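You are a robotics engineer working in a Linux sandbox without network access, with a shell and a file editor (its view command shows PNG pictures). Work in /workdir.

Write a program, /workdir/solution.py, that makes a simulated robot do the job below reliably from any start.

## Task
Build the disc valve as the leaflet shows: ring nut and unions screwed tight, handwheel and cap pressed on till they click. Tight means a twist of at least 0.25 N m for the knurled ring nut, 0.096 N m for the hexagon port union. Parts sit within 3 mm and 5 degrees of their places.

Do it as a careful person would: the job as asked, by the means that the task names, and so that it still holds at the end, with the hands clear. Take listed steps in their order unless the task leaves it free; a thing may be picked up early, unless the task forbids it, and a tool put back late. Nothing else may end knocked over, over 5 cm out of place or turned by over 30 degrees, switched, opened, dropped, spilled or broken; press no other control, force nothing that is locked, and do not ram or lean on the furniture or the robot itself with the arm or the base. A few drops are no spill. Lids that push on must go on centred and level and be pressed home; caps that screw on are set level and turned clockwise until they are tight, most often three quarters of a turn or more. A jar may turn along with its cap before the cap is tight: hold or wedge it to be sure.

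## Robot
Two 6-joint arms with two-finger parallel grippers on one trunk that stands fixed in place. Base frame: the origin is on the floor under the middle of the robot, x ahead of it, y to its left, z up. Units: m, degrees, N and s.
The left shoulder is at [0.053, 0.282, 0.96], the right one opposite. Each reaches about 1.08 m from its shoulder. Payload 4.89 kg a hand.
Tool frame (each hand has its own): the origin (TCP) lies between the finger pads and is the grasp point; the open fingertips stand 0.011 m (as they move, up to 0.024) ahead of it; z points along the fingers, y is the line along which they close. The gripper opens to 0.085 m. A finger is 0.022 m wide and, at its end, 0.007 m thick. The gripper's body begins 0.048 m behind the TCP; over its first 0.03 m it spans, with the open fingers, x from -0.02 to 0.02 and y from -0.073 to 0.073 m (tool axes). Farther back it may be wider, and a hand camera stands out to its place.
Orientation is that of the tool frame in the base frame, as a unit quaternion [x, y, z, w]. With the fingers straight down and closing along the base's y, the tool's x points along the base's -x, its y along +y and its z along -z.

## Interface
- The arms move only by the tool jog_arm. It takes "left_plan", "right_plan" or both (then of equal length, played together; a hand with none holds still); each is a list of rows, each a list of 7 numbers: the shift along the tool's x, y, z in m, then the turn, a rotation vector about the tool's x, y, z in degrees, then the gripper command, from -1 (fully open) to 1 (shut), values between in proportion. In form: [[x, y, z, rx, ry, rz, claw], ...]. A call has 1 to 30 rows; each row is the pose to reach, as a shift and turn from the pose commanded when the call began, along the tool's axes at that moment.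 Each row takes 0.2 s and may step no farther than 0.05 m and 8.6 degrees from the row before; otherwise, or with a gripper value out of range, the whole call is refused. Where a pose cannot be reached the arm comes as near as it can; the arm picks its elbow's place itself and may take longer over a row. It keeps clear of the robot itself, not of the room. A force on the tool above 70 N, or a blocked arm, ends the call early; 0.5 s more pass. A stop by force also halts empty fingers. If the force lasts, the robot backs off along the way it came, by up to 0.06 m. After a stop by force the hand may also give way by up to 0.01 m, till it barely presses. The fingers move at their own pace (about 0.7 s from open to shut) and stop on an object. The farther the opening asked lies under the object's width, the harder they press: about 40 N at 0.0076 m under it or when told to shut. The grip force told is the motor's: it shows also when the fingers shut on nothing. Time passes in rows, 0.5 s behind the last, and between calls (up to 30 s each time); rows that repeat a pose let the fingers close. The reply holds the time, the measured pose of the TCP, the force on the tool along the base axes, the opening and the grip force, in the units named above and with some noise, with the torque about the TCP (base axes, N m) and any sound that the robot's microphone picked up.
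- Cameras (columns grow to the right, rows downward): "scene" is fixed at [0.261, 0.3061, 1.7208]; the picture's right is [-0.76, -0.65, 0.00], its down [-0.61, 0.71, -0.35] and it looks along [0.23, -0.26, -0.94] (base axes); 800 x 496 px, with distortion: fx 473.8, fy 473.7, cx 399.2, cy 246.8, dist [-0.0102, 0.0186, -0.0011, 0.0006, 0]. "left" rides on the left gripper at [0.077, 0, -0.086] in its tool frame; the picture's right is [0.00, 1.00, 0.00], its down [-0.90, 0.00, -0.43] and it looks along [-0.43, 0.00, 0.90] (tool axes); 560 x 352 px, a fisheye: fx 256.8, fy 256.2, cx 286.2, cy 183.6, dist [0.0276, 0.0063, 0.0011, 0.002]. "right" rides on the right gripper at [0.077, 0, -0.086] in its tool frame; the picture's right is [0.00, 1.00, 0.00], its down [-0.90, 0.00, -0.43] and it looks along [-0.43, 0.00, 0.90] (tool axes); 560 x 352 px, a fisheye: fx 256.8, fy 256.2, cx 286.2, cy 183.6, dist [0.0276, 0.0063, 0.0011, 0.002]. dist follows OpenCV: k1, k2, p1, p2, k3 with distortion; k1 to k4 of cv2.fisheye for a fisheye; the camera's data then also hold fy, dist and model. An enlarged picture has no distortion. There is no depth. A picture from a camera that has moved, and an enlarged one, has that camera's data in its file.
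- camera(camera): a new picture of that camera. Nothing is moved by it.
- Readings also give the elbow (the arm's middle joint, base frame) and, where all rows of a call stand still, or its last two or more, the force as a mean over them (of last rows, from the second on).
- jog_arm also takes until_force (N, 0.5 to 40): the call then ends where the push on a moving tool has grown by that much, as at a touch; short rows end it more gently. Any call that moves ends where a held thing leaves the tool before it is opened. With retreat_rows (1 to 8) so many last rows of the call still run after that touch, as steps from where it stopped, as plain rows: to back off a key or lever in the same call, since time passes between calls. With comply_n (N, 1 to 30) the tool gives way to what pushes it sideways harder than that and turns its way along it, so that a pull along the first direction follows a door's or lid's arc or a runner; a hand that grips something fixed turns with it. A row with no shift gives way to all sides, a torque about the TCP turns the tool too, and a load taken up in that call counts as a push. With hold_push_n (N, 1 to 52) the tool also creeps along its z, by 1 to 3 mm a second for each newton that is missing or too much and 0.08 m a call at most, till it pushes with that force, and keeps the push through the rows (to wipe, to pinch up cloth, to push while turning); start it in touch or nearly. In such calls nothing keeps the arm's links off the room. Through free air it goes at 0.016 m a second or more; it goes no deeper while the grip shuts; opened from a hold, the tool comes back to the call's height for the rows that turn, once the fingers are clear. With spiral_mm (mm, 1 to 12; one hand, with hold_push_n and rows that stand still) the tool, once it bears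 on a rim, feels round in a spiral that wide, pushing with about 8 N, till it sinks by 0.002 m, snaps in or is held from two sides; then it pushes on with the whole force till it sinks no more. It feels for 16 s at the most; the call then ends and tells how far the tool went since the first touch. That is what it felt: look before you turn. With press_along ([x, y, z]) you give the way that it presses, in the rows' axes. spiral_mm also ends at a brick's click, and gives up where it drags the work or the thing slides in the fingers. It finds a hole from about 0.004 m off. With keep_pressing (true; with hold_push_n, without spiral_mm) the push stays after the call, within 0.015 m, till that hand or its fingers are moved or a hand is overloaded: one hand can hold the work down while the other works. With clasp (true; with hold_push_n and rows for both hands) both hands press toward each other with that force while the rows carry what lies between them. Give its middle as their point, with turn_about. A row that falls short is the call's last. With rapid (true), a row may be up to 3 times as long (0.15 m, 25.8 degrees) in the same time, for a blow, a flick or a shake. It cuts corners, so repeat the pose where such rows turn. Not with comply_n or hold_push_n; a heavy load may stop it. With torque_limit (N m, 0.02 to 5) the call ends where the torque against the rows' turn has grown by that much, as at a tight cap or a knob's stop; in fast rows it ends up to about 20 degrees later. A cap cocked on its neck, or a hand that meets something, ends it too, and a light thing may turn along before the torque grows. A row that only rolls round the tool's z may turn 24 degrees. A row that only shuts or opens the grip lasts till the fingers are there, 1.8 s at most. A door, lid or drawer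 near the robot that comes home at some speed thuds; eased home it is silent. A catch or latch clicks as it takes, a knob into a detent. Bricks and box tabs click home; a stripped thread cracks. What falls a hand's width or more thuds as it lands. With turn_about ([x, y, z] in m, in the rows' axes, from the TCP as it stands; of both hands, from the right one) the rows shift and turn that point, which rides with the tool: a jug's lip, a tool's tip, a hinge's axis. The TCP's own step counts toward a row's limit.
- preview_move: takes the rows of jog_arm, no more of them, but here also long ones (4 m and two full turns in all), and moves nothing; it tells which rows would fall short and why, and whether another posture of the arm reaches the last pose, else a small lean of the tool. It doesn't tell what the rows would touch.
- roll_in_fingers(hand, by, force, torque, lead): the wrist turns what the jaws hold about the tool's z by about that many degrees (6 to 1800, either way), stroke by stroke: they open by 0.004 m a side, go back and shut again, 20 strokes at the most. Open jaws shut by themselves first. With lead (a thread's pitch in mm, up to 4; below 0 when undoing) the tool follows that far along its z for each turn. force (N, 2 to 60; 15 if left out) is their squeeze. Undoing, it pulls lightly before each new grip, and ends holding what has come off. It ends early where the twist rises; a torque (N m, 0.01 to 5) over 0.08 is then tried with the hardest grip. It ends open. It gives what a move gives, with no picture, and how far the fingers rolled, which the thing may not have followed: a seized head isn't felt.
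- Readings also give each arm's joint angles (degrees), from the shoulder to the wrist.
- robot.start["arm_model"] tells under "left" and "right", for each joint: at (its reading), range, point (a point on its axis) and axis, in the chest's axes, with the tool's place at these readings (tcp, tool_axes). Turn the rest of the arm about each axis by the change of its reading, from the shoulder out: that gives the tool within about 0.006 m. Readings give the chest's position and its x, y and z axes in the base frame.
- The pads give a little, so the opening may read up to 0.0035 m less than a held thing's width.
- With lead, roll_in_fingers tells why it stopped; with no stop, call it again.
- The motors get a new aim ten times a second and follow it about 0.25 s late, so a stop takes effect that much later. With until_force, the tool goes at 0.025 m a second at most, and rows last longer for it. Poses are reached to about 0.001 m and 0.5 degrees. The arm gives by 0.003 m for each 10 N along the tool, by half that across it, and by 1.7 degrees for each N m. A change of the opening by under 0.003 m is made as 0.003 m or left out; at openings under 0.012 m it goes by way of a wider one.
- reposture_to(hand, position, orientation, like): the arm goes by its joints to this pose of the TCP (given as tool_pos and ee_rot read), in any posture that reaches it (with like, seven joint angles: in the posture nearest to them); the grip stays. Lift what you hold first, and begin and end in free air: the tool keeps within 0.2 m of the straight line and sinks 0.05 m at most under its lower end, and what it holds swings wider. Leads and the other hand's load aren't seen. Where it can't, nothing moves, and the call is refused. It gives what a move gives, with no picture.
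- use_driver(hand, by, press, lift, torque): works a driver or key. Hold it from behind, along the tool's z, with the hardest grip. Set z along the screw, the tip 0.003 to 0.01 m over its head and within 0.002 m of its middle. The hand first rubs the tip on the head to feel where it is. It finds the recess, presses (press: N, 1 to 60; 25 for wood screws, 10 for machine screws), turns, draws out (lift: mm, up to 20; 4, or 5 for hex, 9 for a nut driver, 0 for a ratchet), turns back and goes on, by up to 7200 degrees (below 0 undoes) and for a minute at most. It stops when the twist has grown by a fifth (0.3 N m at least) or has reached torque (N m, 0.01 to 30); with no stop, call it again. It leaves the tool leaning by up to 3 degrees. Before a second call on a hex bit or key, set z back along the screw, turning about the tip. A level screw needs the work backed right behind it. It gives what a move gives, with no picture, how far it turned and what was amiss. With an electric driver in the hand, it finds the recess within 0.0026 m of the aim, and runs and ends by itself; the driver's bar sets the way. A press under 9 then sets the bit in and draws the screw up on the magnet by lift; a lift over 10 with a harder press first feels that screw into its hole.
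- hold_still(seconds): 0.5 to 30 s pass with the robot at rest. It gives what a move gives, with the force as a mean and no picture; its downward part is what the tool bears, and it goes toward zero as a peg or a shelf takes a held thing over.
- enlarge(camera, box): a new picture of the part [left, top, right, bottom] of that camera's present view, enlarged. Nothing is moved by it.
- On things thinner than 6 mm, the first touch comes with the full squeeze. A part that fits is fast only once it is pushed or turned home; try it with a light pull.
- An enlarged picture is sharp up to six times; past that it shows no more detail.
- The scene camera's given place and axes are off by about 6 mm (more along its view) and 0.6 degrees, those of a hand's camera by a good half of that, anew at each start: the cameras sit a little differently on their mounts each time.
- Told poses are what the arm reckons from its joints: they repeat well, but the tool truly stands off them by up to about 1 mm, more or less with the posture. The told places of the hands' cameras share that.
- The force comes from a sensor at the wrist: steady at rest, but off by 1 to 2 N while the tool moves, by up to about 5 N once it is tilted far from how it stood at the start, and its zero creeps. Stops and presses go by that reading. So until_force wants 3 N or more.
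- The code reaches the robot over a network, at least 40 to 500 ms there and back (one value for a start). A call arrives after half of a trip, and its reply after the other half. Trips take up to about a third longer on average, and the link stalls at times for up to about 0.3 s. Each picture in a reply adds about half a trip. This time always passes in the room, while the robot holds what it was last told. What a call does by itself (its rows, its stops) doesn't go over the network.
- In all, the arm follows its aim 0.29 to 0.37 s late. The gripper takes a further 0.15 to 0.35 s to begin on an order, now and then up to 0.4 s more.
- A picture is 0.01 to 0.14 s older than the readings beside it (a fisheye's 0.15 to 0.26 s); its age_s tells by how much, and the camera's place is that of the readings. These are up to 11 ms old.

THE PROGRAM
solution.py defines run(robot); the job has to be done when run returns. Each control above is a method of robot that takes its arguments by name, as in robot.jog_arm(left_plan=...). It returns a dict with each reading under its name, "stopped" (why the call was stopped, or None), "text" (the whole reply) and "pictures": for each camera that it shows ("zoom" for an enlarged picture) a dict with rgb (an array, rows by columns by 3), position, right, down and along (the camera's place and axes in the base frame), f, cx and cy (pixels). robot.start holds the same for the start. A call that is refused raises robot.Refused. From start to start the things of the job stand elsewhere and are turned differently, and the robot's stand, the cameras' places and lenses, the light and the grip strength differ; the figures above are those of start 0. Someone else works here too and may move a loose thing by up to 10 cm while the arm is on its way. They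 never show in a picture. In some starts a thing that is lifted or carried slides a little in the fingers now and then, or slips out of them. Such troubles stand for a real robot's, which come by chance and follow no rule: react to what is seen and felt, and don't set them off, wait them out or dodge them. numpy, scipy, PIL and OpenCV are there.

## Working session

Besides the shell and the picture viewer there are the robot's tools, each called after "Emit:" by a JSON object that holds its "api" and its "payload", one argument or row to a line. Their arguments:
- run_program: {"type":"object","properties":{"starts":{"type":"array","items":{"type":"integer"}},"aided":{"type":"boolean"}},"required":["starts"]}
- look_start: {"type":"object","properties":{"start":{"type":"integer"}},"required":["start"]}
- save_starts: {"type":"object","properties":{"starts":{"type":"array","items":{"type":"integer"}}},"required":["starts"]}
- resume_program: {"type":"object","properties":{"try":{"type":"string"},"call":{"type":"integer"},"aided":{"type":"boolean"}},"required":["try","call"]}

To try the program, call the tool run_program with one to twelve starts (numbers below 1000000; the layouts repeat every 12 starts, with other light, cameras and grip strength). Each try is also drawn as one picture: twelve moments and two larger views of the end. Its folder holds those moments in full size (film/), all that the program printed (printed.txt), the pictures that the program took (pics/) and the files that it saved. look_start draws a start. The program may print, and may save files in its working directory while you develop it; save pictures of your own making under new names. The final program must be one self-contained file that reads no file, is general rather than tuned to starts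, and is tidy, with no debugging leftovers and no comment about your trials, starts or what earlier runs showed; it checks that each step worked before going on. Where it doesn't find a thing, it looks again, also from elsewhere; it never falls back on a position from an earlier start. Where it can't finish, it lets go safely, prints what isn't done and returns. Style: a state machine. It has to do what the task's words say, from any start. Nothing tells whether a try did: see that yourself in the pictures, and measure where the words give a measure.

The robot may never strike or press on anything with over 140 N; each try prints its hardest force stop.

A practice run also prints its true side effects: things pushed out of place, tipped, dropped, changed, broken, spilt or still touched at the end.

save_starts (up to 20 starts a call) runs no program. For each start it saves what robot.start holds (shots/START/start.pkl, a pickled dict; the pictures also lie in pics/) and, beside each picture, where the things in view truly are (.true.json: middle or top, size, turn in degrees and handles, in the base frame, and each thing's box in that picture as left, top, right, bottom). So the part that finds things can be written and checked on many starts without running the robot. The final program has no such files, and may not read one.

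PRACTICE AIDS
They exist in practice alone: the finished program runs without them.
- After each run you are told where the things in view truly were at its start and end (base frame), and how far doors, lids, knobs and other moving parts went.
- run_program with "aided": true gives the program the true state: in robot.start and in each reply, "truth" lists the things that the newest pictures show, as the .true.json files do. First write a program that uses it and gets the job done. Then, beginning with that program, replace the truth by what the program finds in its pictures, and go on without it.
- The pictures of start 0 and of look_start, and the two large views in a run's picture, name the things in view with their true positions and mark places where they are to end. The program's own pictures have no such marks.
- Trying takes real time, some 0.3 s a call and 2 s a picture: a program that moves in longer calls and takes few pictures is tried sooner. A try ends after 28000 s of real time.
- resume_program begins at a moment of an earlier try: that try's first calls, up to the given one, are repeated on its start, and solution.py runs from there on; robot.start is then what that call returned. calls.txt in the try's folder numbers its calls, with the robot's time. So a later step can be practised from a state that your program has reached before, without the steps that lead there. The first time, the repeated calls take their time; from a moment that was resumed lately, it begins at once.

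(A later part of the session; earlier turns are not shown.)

```bash
cd /workdir && ls && wc -l src/*.py && cat dev/mk.sh && cat dev/hook.py
```

```text
__pycache__
dev
pics
runs
shots
solution.py
src
start0
   122 src/a_base.py
    80 src/b_kin.py
   291 src/c_shapes.py
   328 src/d_vision.py
    81 src/e_parts.py
   180 src/f_hand.py
   267 src/g_bench.py
   318 src/h_plan.py
   469 src/i_job.py
  2136 total
#!/bin/sh
# mk.sh            -> dev build with hooks ; mk.sh final ; mk.sh RUN CALL -> resume build
cd /workdir
if [ "$1" = final ]; then cat src/*.py > solution.py; else cat src/*.py dev/hook.py > solution.py; fi
if [ -n "$2" ]; then echo "RESUME=('$1',$2)" >> solution.py; fi
python3 -m py_compile solution.py && wc -l solution.py


# ================= DEV HOOKS =================
import pickle,time,os,resource,sys
np.set_printoptions(precision=1,suppress=True,linewidth=200)
_KINDS={k.name:k for k in FIXTURES+SMALL_THINGS}; _KINDS['wall']=Kind('wall',WALL); _SHAPES={id(k.shape):k.name for k in _KINDS.values()}
_G=dict(calls=0,clock=0,n=0,truth={},job=None,t0=time.time()); _LOG=open('log.txt','w',buffering=1)
_TN={'seat':'white valve seat','spindle':'slotted valve spindle','bearing':'bronze thrust bearing','bonnet':'brass valve bonnet','ring nut':'knurled ring nut','handwheel':'red valve handwheel','cap':'white handwheel cap','port union':'hexagon port union','valve body':'blue valve body'}
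def _log(*a): print('%6.1f'%_G['clock'],*a,file=_LOG)
class _Spy:
    def __init__(s,r): s.r=r; s.start=r.start; s.Refused=r.Refused
    def __getattr__(s,n):
        f=getattr(s.r,n)
        def g(**k):
            r=f(**k); _G['calls']+=1; _G['clock']=r.get('clock',_G['clock'])
            for t in r.get('truth',[]): _G['truth'].setdefault(t['name'],{})[_G['calls']]=[u for u in r['truth'] if u['name']==t['name']]
            ex=[l for l in r.get('text','').split('\n') if l.startswith('heard')]
            if r.get('stopped') or ex: _log('   !',n,(r.get('stopped') or '')[:110],*ex)
            return r
        return g
class _P(pickle.Pickler):
    def persistent_id(s,o):
        if isinstance(o,Kind): return ('k',o.name)
        if id(o) in _SHAPES: return ('s',_SHAPES[id(o)])
        if isinstance(o,_Spy): return ('r',)
        if isinstance(o,type) and o.__name__ in _CL: return ('c',o.__name__)
_CL=('Pose','Job','Hand','Linkage','Bench','Thing','Planner','Grasp','Balls','Gripper','Slab')
def _enc(o,memo):
    if isinstance(o,Kind): return ('@k',o.name)
    if id(o) in _SHAPES: return ('@s',_SHAPES[id(o)])
    if isinstance(o,_Spy): return ('@r',)
    if type(o).__name__ in _CL:
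        if id(o) not in memo: memo[id(o)]=None; memo[id(o)]=(type(o).__name__,{k:_enc(v,memo) for k,v in vars(o).items() if k!='lens'})
        return ('@o',id(o))
    if type(o) in (list,tuple): return type(o)(_enc(v,memo) for v in o)
    return o
def _dec(o,memo,made,spy):
    if type(o) is tuple and o and isinstance(o[0],str) and o[0][:1]=='@':
        if o[0]=='@k': return _KINDS[o[1]]
        if o[0]=='@s': return _KINDS[o[1]].shape
        if o[0]=='@r': return spy
        if o[1] not in made:
            c,d=memo[o[1]]; x=made[o[1]]=object.__new__(globals()[c]); vars(x).update({k:_dec(v,memo,made,spy) for k,v in d.items()})
        return made[o[1]]
    if type(o) in (list,tuple): return type(o)(_dec(v,memo,made,spy) for v in o)
    return o
def _err(kind,mid):
    T=_G['truth'].get(_TN.get(kind.name),{}).get(_G['calls'])
    if not T: return ''
    t=min(T,key=lambda t:norm(mid-t['centre'])); return ' true d%s tilt %s'%((mid-t['centre'])*1000,t['tilt'])
def _draw(views,shape,pose,others,tag):
    ims=[]
    for v in views:
        im=np.ascontiguousarray(v.rgb[...,::-1]).clip(0,255).astype(np.uint8); pts,n=v.visible_edges(shape,pose,others)
        if len(pts):
            _,w=v.match(pts,n,1.5)
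            for p,k in zip(v.project(pts),w): cv2.circle(im,tuple(np.round(p*16).astype(int)),12,(0,255,0) if k>0.3 else (255,0,255),-1,cv2.LINE_AA,4)
        ims.append(im)
    im=np.hstack(ims); cv2.putText(im,tag,(5,22),0,.6,(0,255,255),2); _G['n']+=1; cv2.imwrite('f%03d.jpg'%_G['n'],im,[1,80]); return 'f%03d'%_G['n']
_last=[None]; _bf=best_fit; _rf=refine
def best_fit(shape,guesses,views,blurs,slack,others=()):
    r=_bf(shape,guesses,views,blurs,slack,others); _last[0]=(views,shape,r[0],others,r[1])
    if sys._getframe(1).f_code.co_name=='calibrate': _log('    calibrate %.2f'%r[1],(r[0].p-guesses[0].p)*1000,_draw(views,shape,r[0],others,'%.2f'%r[1]))
    return r
def refine(shape,pose,views,blurs,slack,others=()):
    r=_rf(shape,pose,views,blurs,slack,others); _last[0]=(views,shape,r[0],others,r[1])
    if sys._getframe(1).f_code.co_name in('pick',):
        _log('   ',sys._getframe(1).f_code.co_name,'%.2f'%r[1],(r[0].p-pose.p)*1000,_draw(views,shape,r[0],others,'%.2f'%r[1]))
    return r
def _wrap(c,n,after):
    f=getattr(c,n)
    def g(s,*a,**k):
        pre=getattr(getattr(s,'hand',None),'held',None),getattr(getattr(s,'body',None),'pose',None)
        r=f(s,*a,**k); after(s,r,pre,*a); return r
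    g.__name__=n; setattr(c,n,g)
def _pic(tag): v,sh,p,o,sc=_last[0]; return '%.2f '%sc+_draw(v,sh,p,o,tag+' %.2f'%sc)
_wrap(Bench,'follow_body',lambda s,r,pre,*a:_log('    body',r,_pic('body'),(_last[0][2].p-pre[1].p)*1000,'%.1f'%heading(_last[0][2].R[:,0]),_err(BODY,s.body.pose.p+.019*UP)))
def _fp(s,r,pre,part,*a):
    P=s.body.pose.inv@_last[0][2]; _log('    part',r,_pic(part.kind.name),P.p*1000,'tilt %.1f spin %.0f'%(angle(P.z,UP),heading(P.R[:,0])),_err(part.kind,_last[0][2]@part.shape.middle))
_wrap(Bench,'follow_part',_fp)
_wrap(Bench,'close_fit',lambda s,r,pre,t,views,*a:_log('    close %.2f'%r[1],_draw(views,t.shape,r[0],s.solids(t),'close %.2f'%r[1]),'moved',(r[0]@t.shape.middle-t.middle)*1000,'tilt %.0f foot %.1f'%(angle(r[0].z,UP),((r[0]@t.shape.skin)[:,2].min()-s.top)*1000),_err(t.kind,r[0]@t.shape.middle)))
def _ih(s,r,pre):
    h=s.hand; m=h.load.middle; v,sh,_,o,_=_last[0]; _last[0]=(v,sh,h.held,o,_rf(sh,h.held,v,[.25],[.01]*6)[1]); _log('    held',r,_pic('held'),(h.held@m-pre[0]@m)*1000,'%.1f deg w %.1f'%(angle(h.held.z,pre[0].z),h.opening*1000),_err(s.kind,h.pose@h.held@m))
_wrap(Job,'look_in_hand',_ih)
def _ts(s,r,pre,views,c,reach,kinds,*a):
    if kinds is SUPPORTS or kinds is FIXTURES and len(views)>1: return
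    _G['v']=views
    _log('    stock',', '.join('%s %s'%(t.kind.name[-6:],'%.0f'%(t.score*100) if t.pose else 'LOST') for t in s.loose))
    im=np.ascontiguousarray(views[0].rgb[...,::-1]).clip(0,255).astype(np.uint8)
    for t in s.loose:
        if t.pose:
            for p in views[0].project(views[0].visible_edges(t.shape,t.pose,())[0]): cv2.circle(im,tuple(np.round(p*16).astype(int)),10,(0,255,0),-1,cv2.LINE_AA,4)
    _G['n']+=1; cv2.imwrite('f%03d.jpg'%_G['n'],im,[1,80]); _log('    f%03d'%_G['n'])
_wrap(Bench,'take_stock',_ts)
_wrap(Bench,'suspect',lambda s,r,pre,t,views,*a:_log('    suspect',t.pose and ('%.2f'%t.score,t.middle*1000,round(angle(t.pose.z,UP)),_err(t.kind,t.middle),_draw(views[:1],t.shape,t.pose,(),'suspect'))))
def _pl(s,r,pre,t,site): g=r[0]; _log('    plan w%.0f+%.0f lean %.0f'%(g.width*1e3,(g.opening-g.width)*1e3,angle(g.tool.z,-UP)),'fit' if r[1] is None else 'rest tilt %.0f'%angle(r[1].z,UP))
_wrap(Planner,'plan',_pl)
_wrap(Hand,'feel_towards',lambda s,r,pre,goal,f:_log('    feel',r,(s.pose.p-goal.p)*1000,'F',s.force))
_pl0=Hand.play
def _play(s,poses,**o):
    y=s.yaw; r=_pl0(s,poses,**o); who=sys._getframe(1).f_code.co_name
    if 'hold_push_n' in o or who=='twist_to': _log('    %s'%who,r,'yaw %.1f>%.1f z %.1f F'%(y,s.yaw,(s.pose.p[2]-.74)*1000),s.force,'T %.3f w %.1f'%(s.twist,s.opening*1000))
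    elif not r and 'until_force' not in o: _log('    short',who,sys._getframe(2).f_code.co_name,np.array(poses[-1].gap(s.pose))*[1000,1])
    return r
Hand.play=_play
_sm=solve_mount
def solve_mount(*a):
    r=_sm(*a); _log('    mount',r[0].p*1000,r[1].p*1000,'rms %.2f'%r[2]); return r
def _state(n):
    f=getattr(Job,n)
    def g(s):
        if n not in('choose',):
            _log('==',n,s.todo[0][0].name if s.todo else '','call',_G['calls'],'real %.0f'%(time.time()-_G['t0']),'rss %d'%(resource.getrusage(0).ru_maxrss/1024))
            if s.calibrated:
                memo={}; root=_enc(s,memo); os.makedirs('st',exist_ok=True); pickle.dump((n,root,memo,_G['n']),open('st_%04d.pkl'%_G['calls'],'wb'))
        try: return f(s)
        except Trouble as e: _log('TROUBLE',e); raise
    g.__name__=n; setattr(Job,n,g)
for _n in 'find_body make_room calibrate survey choose inspect pick set_down place check screw line_up tighten press recover finish give_up'.split(): _state(_n)
DROP=0
_go=Job.go
def _go_drop(s,goal):
    h=s.hand
    if DROP and h.load and _G['rng'].random()<DROP*.5**_G['drops'].count(len(s.todo)) and h.pose.gap(goal)[0]>.02 and (way:=s.planner.route(goal)):
        k=int(_G['rng'].integers(2,max(3,len(way)-1))); _G['drops'].append(len(s.todo)); h.play(way[:k])
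        h.claw=float(np.clip(1-2*(h.opening+.008)/.085,-1,1)); h.play(way[k:k+3] or [h.pose]); h.play([h.pose]*2)
        _log('    DROP row %d of %d at'%(k,len(way)),h.pose.p*1000); h.grip(0); require(s.holds(),'dropped on purpose')
    return _go(s,goal)
Job.go=_go_drop
def run(robot):
    _G['rng']=np.random.default_rng(int(abs(robot.start['left_tool_pos'][0]*1e4+robot.start['right_tool_pos'][1]*1e6))); _G['drops']=[]
    spy=_Spy(robot)
    if robot.start.get('clock',1)>0 and RESUME:
        n,root,memo,_G['n']=pickle.load(open('/workdir/runs/%s/st_%04d.pkl'%RESUME,'rb')); _G['calls']=RESUME[1]
        job=_dec(root,memo,{},spy); D=spy.r.camera(camera=job.hand.side)['pictures'][job.hand.side]; _G['calls']+=1
        for h in job.hands: h.lens=D
        if not hasattr(job,'helper'):
            job.helper=[h for h in job.hands if h is not job.hand][0]; job.way_back=None; n={'tighten':'line_up'}.get(n,n); job.visits.clear()
        for h in job.hands: h.note(robot.start) if h.side+'_tool_pos' in robot.start else h.rest()
        job.visits[n]=max(job.visits[n]-1,0); job.run(getattr(job,n))
    else: job=Job(spy); job.run(job.find_body)
    print('clock',_G['clock'],'calls',_G['calls'],'real %.0f'%(time.time()-_G['t0']),'rss %d'%(resource.getrusage(0).ru_maxrss/1024))
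RESUME=None
```

```bash
cd /workdir && cat src/i_job.py
```

```text
# ---------------------------------------------------------------- the job

class Job:
    """The state machine. A state does one thing, checks that it worked, and returns the next state."""

    MOST_VISITS = 20  # to one state within one step of the leaflet

    def __init__(self, robot):
        self.robot = robot
        self.hands = [Hand(robot, "left"), Hand(robot, "right")]
        self.hand = self.helper = self.bench = self.planner = None
        self.calibrated = False
        self.todo = list(STEPS)
        self.visits = collections.Counter()
        self.searches = 0  # surveys since the part was last seen
        self.part = self.grasp = None
        self.rest = None  # where the held part is set down
        self.chances = 0  # how often it is still offered to the valve before that
        self.secured = False  # whether it has been felt to be tight or pressed home
        self.way_back = None  # of the other hand, while that is at the valve

    def run(self, state):
        while state:
            self.visits[state.__name__] += 1
            if self.visits[state.__name__] > self.MOST_VISITS or sum(hand.knocks for hand in self.hands) > 2:
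                state = self.give_up
            try:
                state = state()
            except (Trouble, self.robot.Refused) as trouble:
                print(f"{state.__name__}: {trouble}")
                state = None if state in (self.finish, self.give_up) else self.recover

    # ------------------------------------------------------------ helpers

    @property
    def kind(self):
        return self.todo[0][0]

    def site(self, height=0.0):
        """The point on the axis of the part's place, so many mm above the bench."""
        return self.bench.body.pose @ [self.todo[0][1], 0, height * MM]

    @property
    def height(self):
        """How high (mm) the foot of the part on the valve was last seen."""
        return self.part.pose.p[2] / MM

    def across_body(self):
        """The yaw nearest the present one at which the camera has the body side on."""
        return self.hand.yaw + wrap(heading(self.bench.body.pose.R[:, 1]) - self.hand.yaw, 180)

    def holds(self):
        return self.hand.load and abs(self.hand.opening - self.grasp.width + 1.5 * MM) < 4 * MM

    def go(self, goal):
        require(way := self.planner.route(goal), "there is no free way for the hand")
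        arrived = self.hand.play(way)
        self.planner.caution += 15 * MM * (not arrived and not self.hand.stopped)
        require(self.holds() or not self.hand.load, f"the {self.kind.name} has left the fingers")
        require(arrived, "the hand was stopped on its way")

    def look_at_body(self):
        """Measures the body's pose anew; tells whether it was about where expected."""
        bench, hand = self.bench, self.hand
        if bench.follow_body(hand.view(bench.body.pose @ (24 * MM * UP), 0.076)):
            return True
        centre = bench.body.pose.p
        bench.take_stock([hand.map_view(centre, 0.19, 0.7 * MM)], centre, 0.13, [BODY])
        require(bench.body.pose, "the valve body is not where it was")
        return False

    def look_in_hand(self):
        """Measures how the part sits in the fingers, where it may have slid."""
        hand, shape = self.hand, self.kind.shape
        middle = hand.held @ shape.middle
        view = hand.view(hand.pose @ middle, shape.size + 12 * MM)
        view.camera, view.blockers = hand.mount, [(gripper(hand.opening + 1 * MM), Pose())]
        slack = [1.5, 0.3, 1, 0.5, 2, 5]
        spun = [hand.held @ Pose(turn(UP, spin)) for spin in np.arange(0, shape.period or 1, 15)]
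        held, score = best_fit(shape, spun, [view], FINE, slack)
        if score < self.kind.sure + 0.2 or held.gap(hand.held)[0] > 1 * MM:
            slid = [held.turned(turn([0, 1, 0], pitch), middle).shifted([x * MM, 0, z * MM])
                    for x, z, pitch in itertools.product((0, -4, 4), (0, 4, 9), (0, -12, 12))]
            fits = [refine(shape, guess, [view], [2.5] + FINE, [3, 0.3, 3, 0.5, 8, 8]) for guess in slid]
            held, score = max(fits + [(held, score)], key=lambda fit: fit[1] - 8 * norm(fit[0] @ shape.middle - middle))
        hand.held = held
        return score > self.kind.sure

    def look_at_part(self, low, high):
        """Seeks the part on the valve, with its foot between these heights (mm)."""
        shape = self.kind.shape
        view = self.hand.view(self.site((low + high) / 2) + shape.middle, shape.size + (8 + (high - low) / 2) * MM)
        return self.bench.follow_part(self.part, view, self.todo[0][1], np.arange(low, high + 1, 2))

    def plan_help(self, tools):
        """The first of the tool poses that lets the other hand get to the body, and that hand's way there."""
        self.helper.grip(0)
        for tool in tools[:6]:
            swept = [tool.shifted(24 * MM * UP)] + [tool @ Pose(turn(UP, degrees)) for degrees in (0, 20, 40)]
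            if way := Planner(self.helper, self.bench, self.hand, swept).steadying():
                return tool, way
        return tools[0], None

    def withdraw_helper(self):
        """Takes the other hand back along the way that it came."""
        if self.way_back:
            helper, way = self.helper, self.way_back
            helper.rise(8 * MM)
            nearest = int(np.argmin([pose.gap(helper.pose)[0] for pose in way[:-1]]))
            require(helper.glide(way[nearest]) and helper.play(way[nearest:]), "the other hand cannot get back")
            self.way_back = None

    # ------------------------------------------------------------ states

    def find_body(self):
        """Looks down towards each blue patch of the scene, then from other places, until the body shows.

        The room is not known yet, so the hands stay between where they began and the robot.
        """
        between = np.mean([self.robot.start[hand.side + "_tool_pos"] for hand in self.hands], axis=0)
        ground = between * [0.85, 0.85, 1] - 0.3 * UP
        for hand in self.hands:
            require(hand.glide(hand.pose.at_height(max(hand.pose.p[2], ground[2] + 0.4))), "a hand cannot rise")
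        scene = self.robot.camera(camera="scene")["pictures"]["scene"]
        spots = blue_spots(overhead([scene], camera_of(scene), ground, 0.45, 3 * MM), ground[2] + 24 * MM)
        for spot in spots + [ground + [0, y, 0] for y in (0, -0.2, 0.2)]:
            spot = np.array([*spot[:2], ground[2]])
            hand, helper = sorted(self.hands, key=lambda hand: norm(spot - hand.linkage.points[0]))
            yaw = heading(spot - hand.linkage.points[0]) + 40 * (self.visits["find_body"] - 1)
            tool = hand.lookout(np.clip(spot, ground - 0.07, ground + 0.07), yaw)
            if hand.linkage.solve([tool])[1][0] < 4:
                continue
            require(helper.glide(helper.parked(0), 35 * MM) and hand.glide(tool, 35 * MM, 2),
                    "a hand was stopped on its way")
            view = hand.map_view(spot, 0.4, 1.5 * MM)
            body, score = seek_body(view, ground[2])
            if score > BODY.sure + 0.05:
                self.hand, self.helper, self.bench = hand, helper, Bench(body)
                self.bench.take_stock([view], body.p, 0.36, FIXTURES)
                return self.make_room
        raise Trouble("the valve body is not in sight")

    def make_room(self):
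        """Swings the other arm aside, as far as the wall allows."""
        hand, helper, bench = self.hand, self.helper, self.bench
        planner = Planner(helper, bench, hand, [hand.pose])
        goals = [helper.parked(swing) for swing in (35, 25, 15) if bench.walls]
        ways = (planner.route(goal) for goal in goals if planner.is_free([goal], bench.solids(), 14 * MM))
        if way := next(filter(None, ways), None):
            require(helper.play(way), "the other hand was stopped on its way")
        self.planner = Planner(hand, bench, helper, [helper.pose])
        return self.calibrate

    def calibrate(self):
        """Finds how the camera sits on the hand, from views of the body from several sides."""
        hand, bench, sightings = self.hand, self.bench, []
        body, yaw = bench.body, hand.yaw + wrap(self.across_body() - hand.yaw, 90)
        for change, lean in ((0, 0), (0, 22), (0, -25), (105, 0), (-105, 0)):
            self.go(self.planner.viewpoint(body.middle, lean, 0.205, yaw + change, body))
            view = hand.view(body.middle, 0.085)
            guesses = [body.pose] + [body.pose.shifted(7 * MM * level(60 * k)) for k in range(6)]
            pose, score = best_fit(body.shape, guesses, [view], [4, 3, 2] + FINE, [20, 20, 20, 3, 3, 3])
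            require(score > BODY.sure, "the valve body is not where it was")
            sightings.append((hand.pose, view.camera.inv @ pose))
        marks = np.array([[-60, 0, 24], [60, 0, 24], [0, 25, 24], [0, -25, 24]]) * MM
        mount, pose, error = solve_mount(hand.told_mount, sightings, marks)
        require(error < 0.4, "the views of the valve body disagree")
        hand.mount, bench.top, self.calibrated = mount, pose.p[2], True
        body.pose = Pose(turn(UP, heading(pose.R[:, 0])), pose.p)
        return self.survey

    def survey(self):
        """Maps the bench from two lookouts; while that finds nothing, from ever other ones."""
        bench, hand, searches = self.bench, self.hand, self.searches
        self.searches += 1
        centre = np.array([*np.mean(bench.footholds, axis=0), bench.top])
        centre += 0.12 * (searches > 1) * level(137 * searches)
        yaw = heading(centre - hand.linkage.points[0]) - 45 + 50 * searches
        views = []
        for change, aside in ((0, -0.08), (90, 0.08)):
            self.go(self.planner.lookout(centre, yaw + change, aside))
            views.append(hand.map_view(centre, 0.32, 0.65 * MM))
        if searches % 4 == 3:
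            bench.decoys.clear()
        bench.align(views[0], [BODY])
        bench.take_stock(views[:1], centre, 0.32, SUPPORTS)
        bench.align(views[1], SUPPORTS)
        bench.take_stock(views, centre, 0.32, FIXTURES)
        bench.take_stock(views, centre, 0.32, SMALL_THINGS, [kind for kind, _ in self.todo])
        needed = [thing for thing in bench.loose if thing.kind is self.kind]
        if not (hand.load or self.part in bench.fitted or any(thing.pose for thing in needed)):
            bench.suspect(self.part or needed[0], views, centre, 0.32)
        return self.choose

    def choose(self):
        """Decides what the present step needs next."""
        bench = self.bench
        if not self.todo:
            return self.finish
        if not bench.body.pose:
            return self.survey
        if self.hand.load:
            return self.place if self.chances else self.set_down
        if self.part in bench.fitted:
            return self.check
        found = [thing for thing in bench.loose if thing.kind is self.kind and thing.pose]
        if found and self.part not in found:
            self.part = max(found, key=lambda thing: thing.score)
        return self.inspect if found else self.survey

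    def inspect(self):
        """Measures the part from two sides and plans how to take it."""
        hand, part, views = self.hand, self.part, []
        for lean in (-22, 8):
            self.go(self.planner.viewpoint(part.middle, lean, 0.19, hand.yaw, part))
            views.append(hand.map_view(part.middle, 0.055, 0.22 * MM))
        pose, score = self.bench.close_fit(part, views, 30 * MM)
        if score < 0.38:
            self.bench.dismiss(part)
            raise Trouble(f"the {part.kind.name} is not where it was")
        off_centre = norm(pose @ part.shape.middle - part.middle) > 15 * MM
        part.pose, part.seen_at, self.searches = pose, pose @ part.shape.middle, 0
        if off_centre:
            return self.inspect
        if norm(pose.p - self.site(self.kind.home)) < 2 * MM and angle(pose.z, UP) < 4:
            self.bench.move(part, self.bench.fitted, self.bench.body.pose.inv @ pose)
            return self.check
        self.bench.follow_neighbours(part, views)
        self.grasp, rest = self.planner.plan(part, self.site())
        self.rest, self.chances = (rest, 0) if rest else (pose, 3)
        return self.pick

    def pick(self):
        """Takes the part, after a last look that it has not been moved."""
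        hand, part, grasp, others = self.hand, self.part, self.grasp, self.bench.solids(self.part)
        hand.grip(grasp.opening)
        self.go(grasp.hover)
        view = hand.view(part.middle, part.shape.size + 10 * MM)
        pose, score = refine(part.shape, part.pose, [view], FINE, [0.4, 0.4, 0.2, 0.3, 0.3, 1], others)
        shown = len(view.visible_edges(part.shape, part.pose, others)[0]) > 40
        if shown and (score < part.kind.sure or pose.gap(part.pose)[0] > 2 * MM):
            return self.inspect
        hand.feel_towards(grasp.tool, 6)
        require(hand.pose.gap(grasp.tool)[0] < 2 * MM, f"the fingers met something above the {part.kind.name}")
        hand.load, hand.held = part.shape, hand.pose.inv @ part.pose
        hand.grip(0)
        require(self.holds(), f"the fingers did not shut on the {part.kind.name}")
        self.bench.move(part)
        return self.choose

    def set_down(self):
        """Leaves the held part where it can be taken in a better way."""
        hand, shape, planner = self.hand, self.kind.shape, self.planner
        tool = self.rest @ hand.held.inv
        self.go(tool.shifted(25 * MM * UP))
        if self.look_in_hand():
            corrected = hand.carrying(self.rest, tool.R)
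            if planner.is_free([corrected], self.bench.solids(), -1 * MM):
                tool = corrected
        require(hand.glide(tool.shifted(12 * MM * UP), 5 * MM), "the hand was stopped on its way")
        hand.feel_towards(tool.shifted(-2 * MM * UP), 4)
        require(self.holds(), f"the {self.kind.name} has left the fingers")
        pose = hand.pose @ hand.held
        if angle(pose.z, UP) < 30:
            pose = Pose(turn_onto(pose.z, UP) @ pose.R, [*pose.p[:2], (pose @ shape.skin)[:, 2].min()])
        hand.let_go(self.grasp.width + 12 * MM)
        hand.rise(40 * MM)
        self.bench.move(self.part, self.bench.loose, pose)
        return self.inspect

    def place(self):
        """Lines the held part up over its place and lowers it there."""
        hand, kind, planner = self.hand, self.kind, self.planner
        self.chances, hand.clicks = self.chances - 1, 0
        yaw, stroke = self.across_body(), 0
        if kind.pitch:
            yaw, stroke = planner.sweep(self.site(kind.home) + hand.held.p[2] * UP, self.grasp.width)
        fitting = lambda: planner.fitting(kind, self.site(), hand.held, self.grasp.width, yaw)
        for _ in range(4):
            require(tool := fitting(), f"the {kind.name} cannot be fitted as it is held")
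            self.go(tool.shifted((kind.entry + 12) * MM * UP))
            if not self.look_in_hand():
                return self.choose
            if self.look_at_body() and fitting() and np.less(tool.gap(fitting()), (4 * MM, 4)).all():
                break
        else:
            raise Trouble(f"the {kind.name} does not stay lined up")
        tool = fitting()
        require(hand.glide(tool.shifted((kind.entry + 3) * MM * UP), 5 * MM, 1), "the hand was stopped on its way")
        beyond = 0 if kind in (SEAT, BEARING) else 2
        hand.feel_towards(tool.shifted((kind.let_go - beyond) * MM * UP), 9)
        require(self.holds(), f"the {kind.name} has left the fingers")
        if hand.pose.p[2] - tool.p[2] > (kind.let_go + (4 if kind is BONNET else 1.5)) * MM:
            print(f"place: the {kind.name} does not go in")
            hand.glide(tool.shifted((kind.entry + 12) * MM * UP), 8 * MM)
            return self.choose
        if kind.pitch:
            stroke -= abs(wrap(hand.yaw - yaw))
            hand.play([hand.pose.turned(turn(UP, -degrees), hand.pose @ hand.held.p)
                       for degrees in np.arange(8, stroke + 9, 8)[:-1]] or [hand.pose], hold_push_n=4, torque_limit=0.1)
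        self.leave_on_valve(kind.home if kind in (SEAT, BEARING) else kind.let_go)
        hand.rise(12 * MM)
        return self.check

    def leave_on_valve(self, height):
        self.hand.let_go(self.grasp.width + (5.5 if self.kind is UNION else 9) * MM)
        self.bench.move(self.part, self.bench.fitted, Pose(None, [self.todo[0][1], 0, height * MM]))
        self.secured = False

    def check(self):
        """Looks how the part sits on the valve, and decides whether the step is done."""
        bench, kind = self.bench, self.kind
        yaw = self.across_body() + 180 * (self.visits["check"] > 3)
        self.go(self.planner.viewpoint(self.site(kind.home) + kind.shape.middle, 0, 0.18 + kind.shape.height / 2,
                                       yaw, bench.body, *bench.fitted))
        if not self.look_at_body():
            return self.check
        if not (self.look_at_part(kind.home - 1, kind.home + 6) or self.look_at_part(kind.home + 7, kind.entry + 2)):
            bench.move(self.part, bench.loose, bench.body.pose @ self.part.pose)
            return self.inspect
        above = self.height - kind.home
        if kind.pitch:
            done, remedy = self.secured and above < 2, self.screw if above < 7 else None
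        elif kind in (HANDWHEEL, CAP):
            done, remedy = self.secured and above < (3 if self.hand.clicks else 1.5), self.press
        else:
            done = above < (1.5 if kind.press else 2.5) and angle(self.part.pose.z, UP) < 4
            remedy = self.press if kind.press else None
        if done:
            self.todo.pop(0)
            self.visits.clear()
            self.part, self.planner.caution = None, 0.0
            return self.choose
        if remedy and (self.visits["check"] % 5 or above < 2):
            return remedy
        bench.move(self.part, bench.loose, bench.body.pose @ self.part.pose)
        return self.inspect

    def screw(self):
        """Runs the part down its thread, stroke by stroke, until it stalls on its seat."""
        hand, kind = self.hand, self.kind
        width, tips = kind.hold[0] * MM, kind.hold[1] * MM + tip_reach(kind.hold[0] * MM)
        opening, idle_strokes = width + (5.5 if kind is UNION else 10) * MM, 0
        yaw, stroke = self.planner.sweep(self.site(kind.home) + tips * UP, opening)
        grasp = lambda: Pose(tool_axes(yaw), self.site(self.height) + tips * UP)
        hand.grip(opening)
        self.go(grasp().shifted(12 * MM * UP))
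        while idle_strokes < 3:
            before = self.height
            require(hand.glide(grasp().shifted(8 * MM * UP), 5 * MM) and not hand.feel_towards(grasp(), 8),
                    f"the fingers met something above the {kind.name}")
            hand.grip(0)
            require(abs(hand.opening - width) < 4 * MM, f"the fingers did not shut on the {kind.name}")
            last = (before - kind.home) / kind.pitch * 360 < stroke + 120
            stalled = not hand.play(hand.rolls(stroke, 7 if last else 15), hold_push_n=4, torque_limit=0.09)
            hand.grip(opening)
            hand.rise(13 * MM)
            back = hand.rolls(20 - (yaw - hand.yaw + 20) % 360, 22)
            require(hand.play(back + back[-1:] * 2), "the hand was stopped in turning")
            if not (self.look_at_body() and self.look_at_part(before - 2, before)):
                return self.check
            sank = before - self.height > 0.3 * kind.pitch * stroke / 360
            if self.height < kind.home + 1 and (stalled or not sank):
                return self.line_up
            idle_strokes += not sank
        return self.check

    def line_up(self):
        """Brings the fingers over the seated part's grip. For the nut, the other hand holds the body down."""
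        hand, helper, kind, body = self.hand, self.helper, self.kind, self.bench.body.pose
        width, tips = (size * MM for size in kind.wrench)
        along = heading(body.R[:, 0])
        yaws = along + (heading(self.part.pose.R[:, 0]) + np.arange(0, 360, 60) if kind is UNION
                        else 15 + np.arange(0, 360, 30))
        hand.grip(width + (7 if kind is UNION else 10) * MM)
        tools = self.planner.uprights(self.site(self.height) + (tips + tip_reach(width)) * UP,
                                      sorted(yaws, key=lambda yaw: abs(wrap(yaw - 15 - along, 180))),
                                      hand.opening, self.part)
        tool, way = self.plan_help(tools) if kind is NUT else (tools[0], None)
        self.grasp = Grasp(tool, width, hand.opening, tool.shifted(24 * MM * UP))
        self.go(self.grasp.hover)
        if way:
            self.way_back = way[::-1] + [helper.pose] * 3
            require(helper.play(way), "the other hand was stopped on its way")
            helper.tare()
            require(helper.feel_towards(way[-1].shifted(-12 * MM * UP), 4) and helper.bear_down(20, keep_pressing=True),
                    "the other hand does not bear on the valve body")
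        return self.tighten

    def tighten(self):
        """Gives the seated part its full twist, measured at the wrist.

        Where the body is not held and may turn along, the hand pushes it onto the bench meanwhile.
        """
        hand, kind, grasp = self.hand, self.kind, self.grasp
        hand.tare(4)
        require(not hand.feel_towards(grasp.tool, 8), f"the fingers met something above the {kind.name}")
        hand.grip(0)
        require(abs(hand.opening - grasp.width) < 3 * MM, f"the fingers did not shut on the {kind.name}")
        push = {} if self.way_back else {"hold_push_n": 12 if kind is NUT else 9}
        self.secured = hand.twist_to(kind.twist, **push) and hand.pose.p[2] > grasp.tool.p[2] - 2.3 * MM
        hand.grip(grasp.opening)
        self.withdraw_helper()
        hand.rise(20 * MM)
        return self.check

    def press(self):
        """Pushes the part home with the fingertips, harder at each try."""
        hand, (opening, force) = self.hand, self.kind.press
        hand.grip(opening * MM)
        top = self.site(self.height) + (self.kind.shape.height + tip_reach(hand.opening)) * UP
        tool = self.planner.uprights(top, self.across_body() + np.array([0, 180, 90, 270]), hand.opening,
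                                     self.bench.body, *self.bench.fitted)[0]
        self.go(tool.shifted(8 * MM * UP))
        hand.tare()
        require(hand.feel_towards(tool.shifted(-4 * MM * UP), 4) and abs(hand.pose.p[2] - top[2]) < 3 * MM,
                f"the top of the {self.kind.name} was not felt")
        hand.bear_down(min(force * (0.8 + 0.2 * self.visits["press"]), 42))
        hand.rise(15 * MM)
        self.secured = hand.clicks > 0 or self.visits["press"] > 2
        return self.check

    def recover(self):
        """Gets the hands clear after trouble, and finds out what has become of the part."""
        hand, bench = self.hand, self.bench
        if not self.calibrated:
            return self.find_body
        hand.rest()
        if hand.load and not self.holds():
            over_site = bench.body.pose and norm((hand.pose @ hand.held.p - self.site())[:2]) < 6 * MM
            if over_site:
                self.leave_on_valve(self.kind.let_go)
            else:
                self.part.seen_at = hand.pose.at_height(bench.top).p
                hand.let_go(hand.opening + 6 * MM)
                bench.move(self.part, bench.loose)
        elif not hand.load and hand.claw == 1:
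            hand.grip(hand.opening + 6 * MM)
        self.withdraw_helper()
        if hand.pose.p[2] < bench.top + 0.14:
            hand.rise(40 * MM)
        else:
            over_bench = [*np.mean(bench.footholds, axis=0), bench.top + 0.3]
            hand.glide(hand.pose.shifted(0.3 * (over_bench - hand.pose.p)))
        return self.survey

    def finish(self):
        print("The valve is built.")
        self.hand.glide(self.hand.pose.at_height(self.bench.top + 0.25))

    def give_up(self):
        """Lets go of the part on the bench, clears the hand and tells what is left to do."""
        print("Not done:", ", ".join(kind.name for kind, _ in self.todo))
        hand = self.hand
        self.withdraw_helper()
        if hand and hand.load:
            tool = self.rest @ hand.held.inv
            self.go(tool.shifted(25 * MM * UP))
            hand.feel_towards(tool.shifted(-5 * MM * UP), 4)
        if hand:
            hand.let_go(hand.opening + 8 * MM)
            hand.glide(hand.pose.at_height(max(hand.pose.p[2], self.bench.top + 0.25)))


def run(robot):
    job = Job(robot)
    job.run(job.find_body)
```

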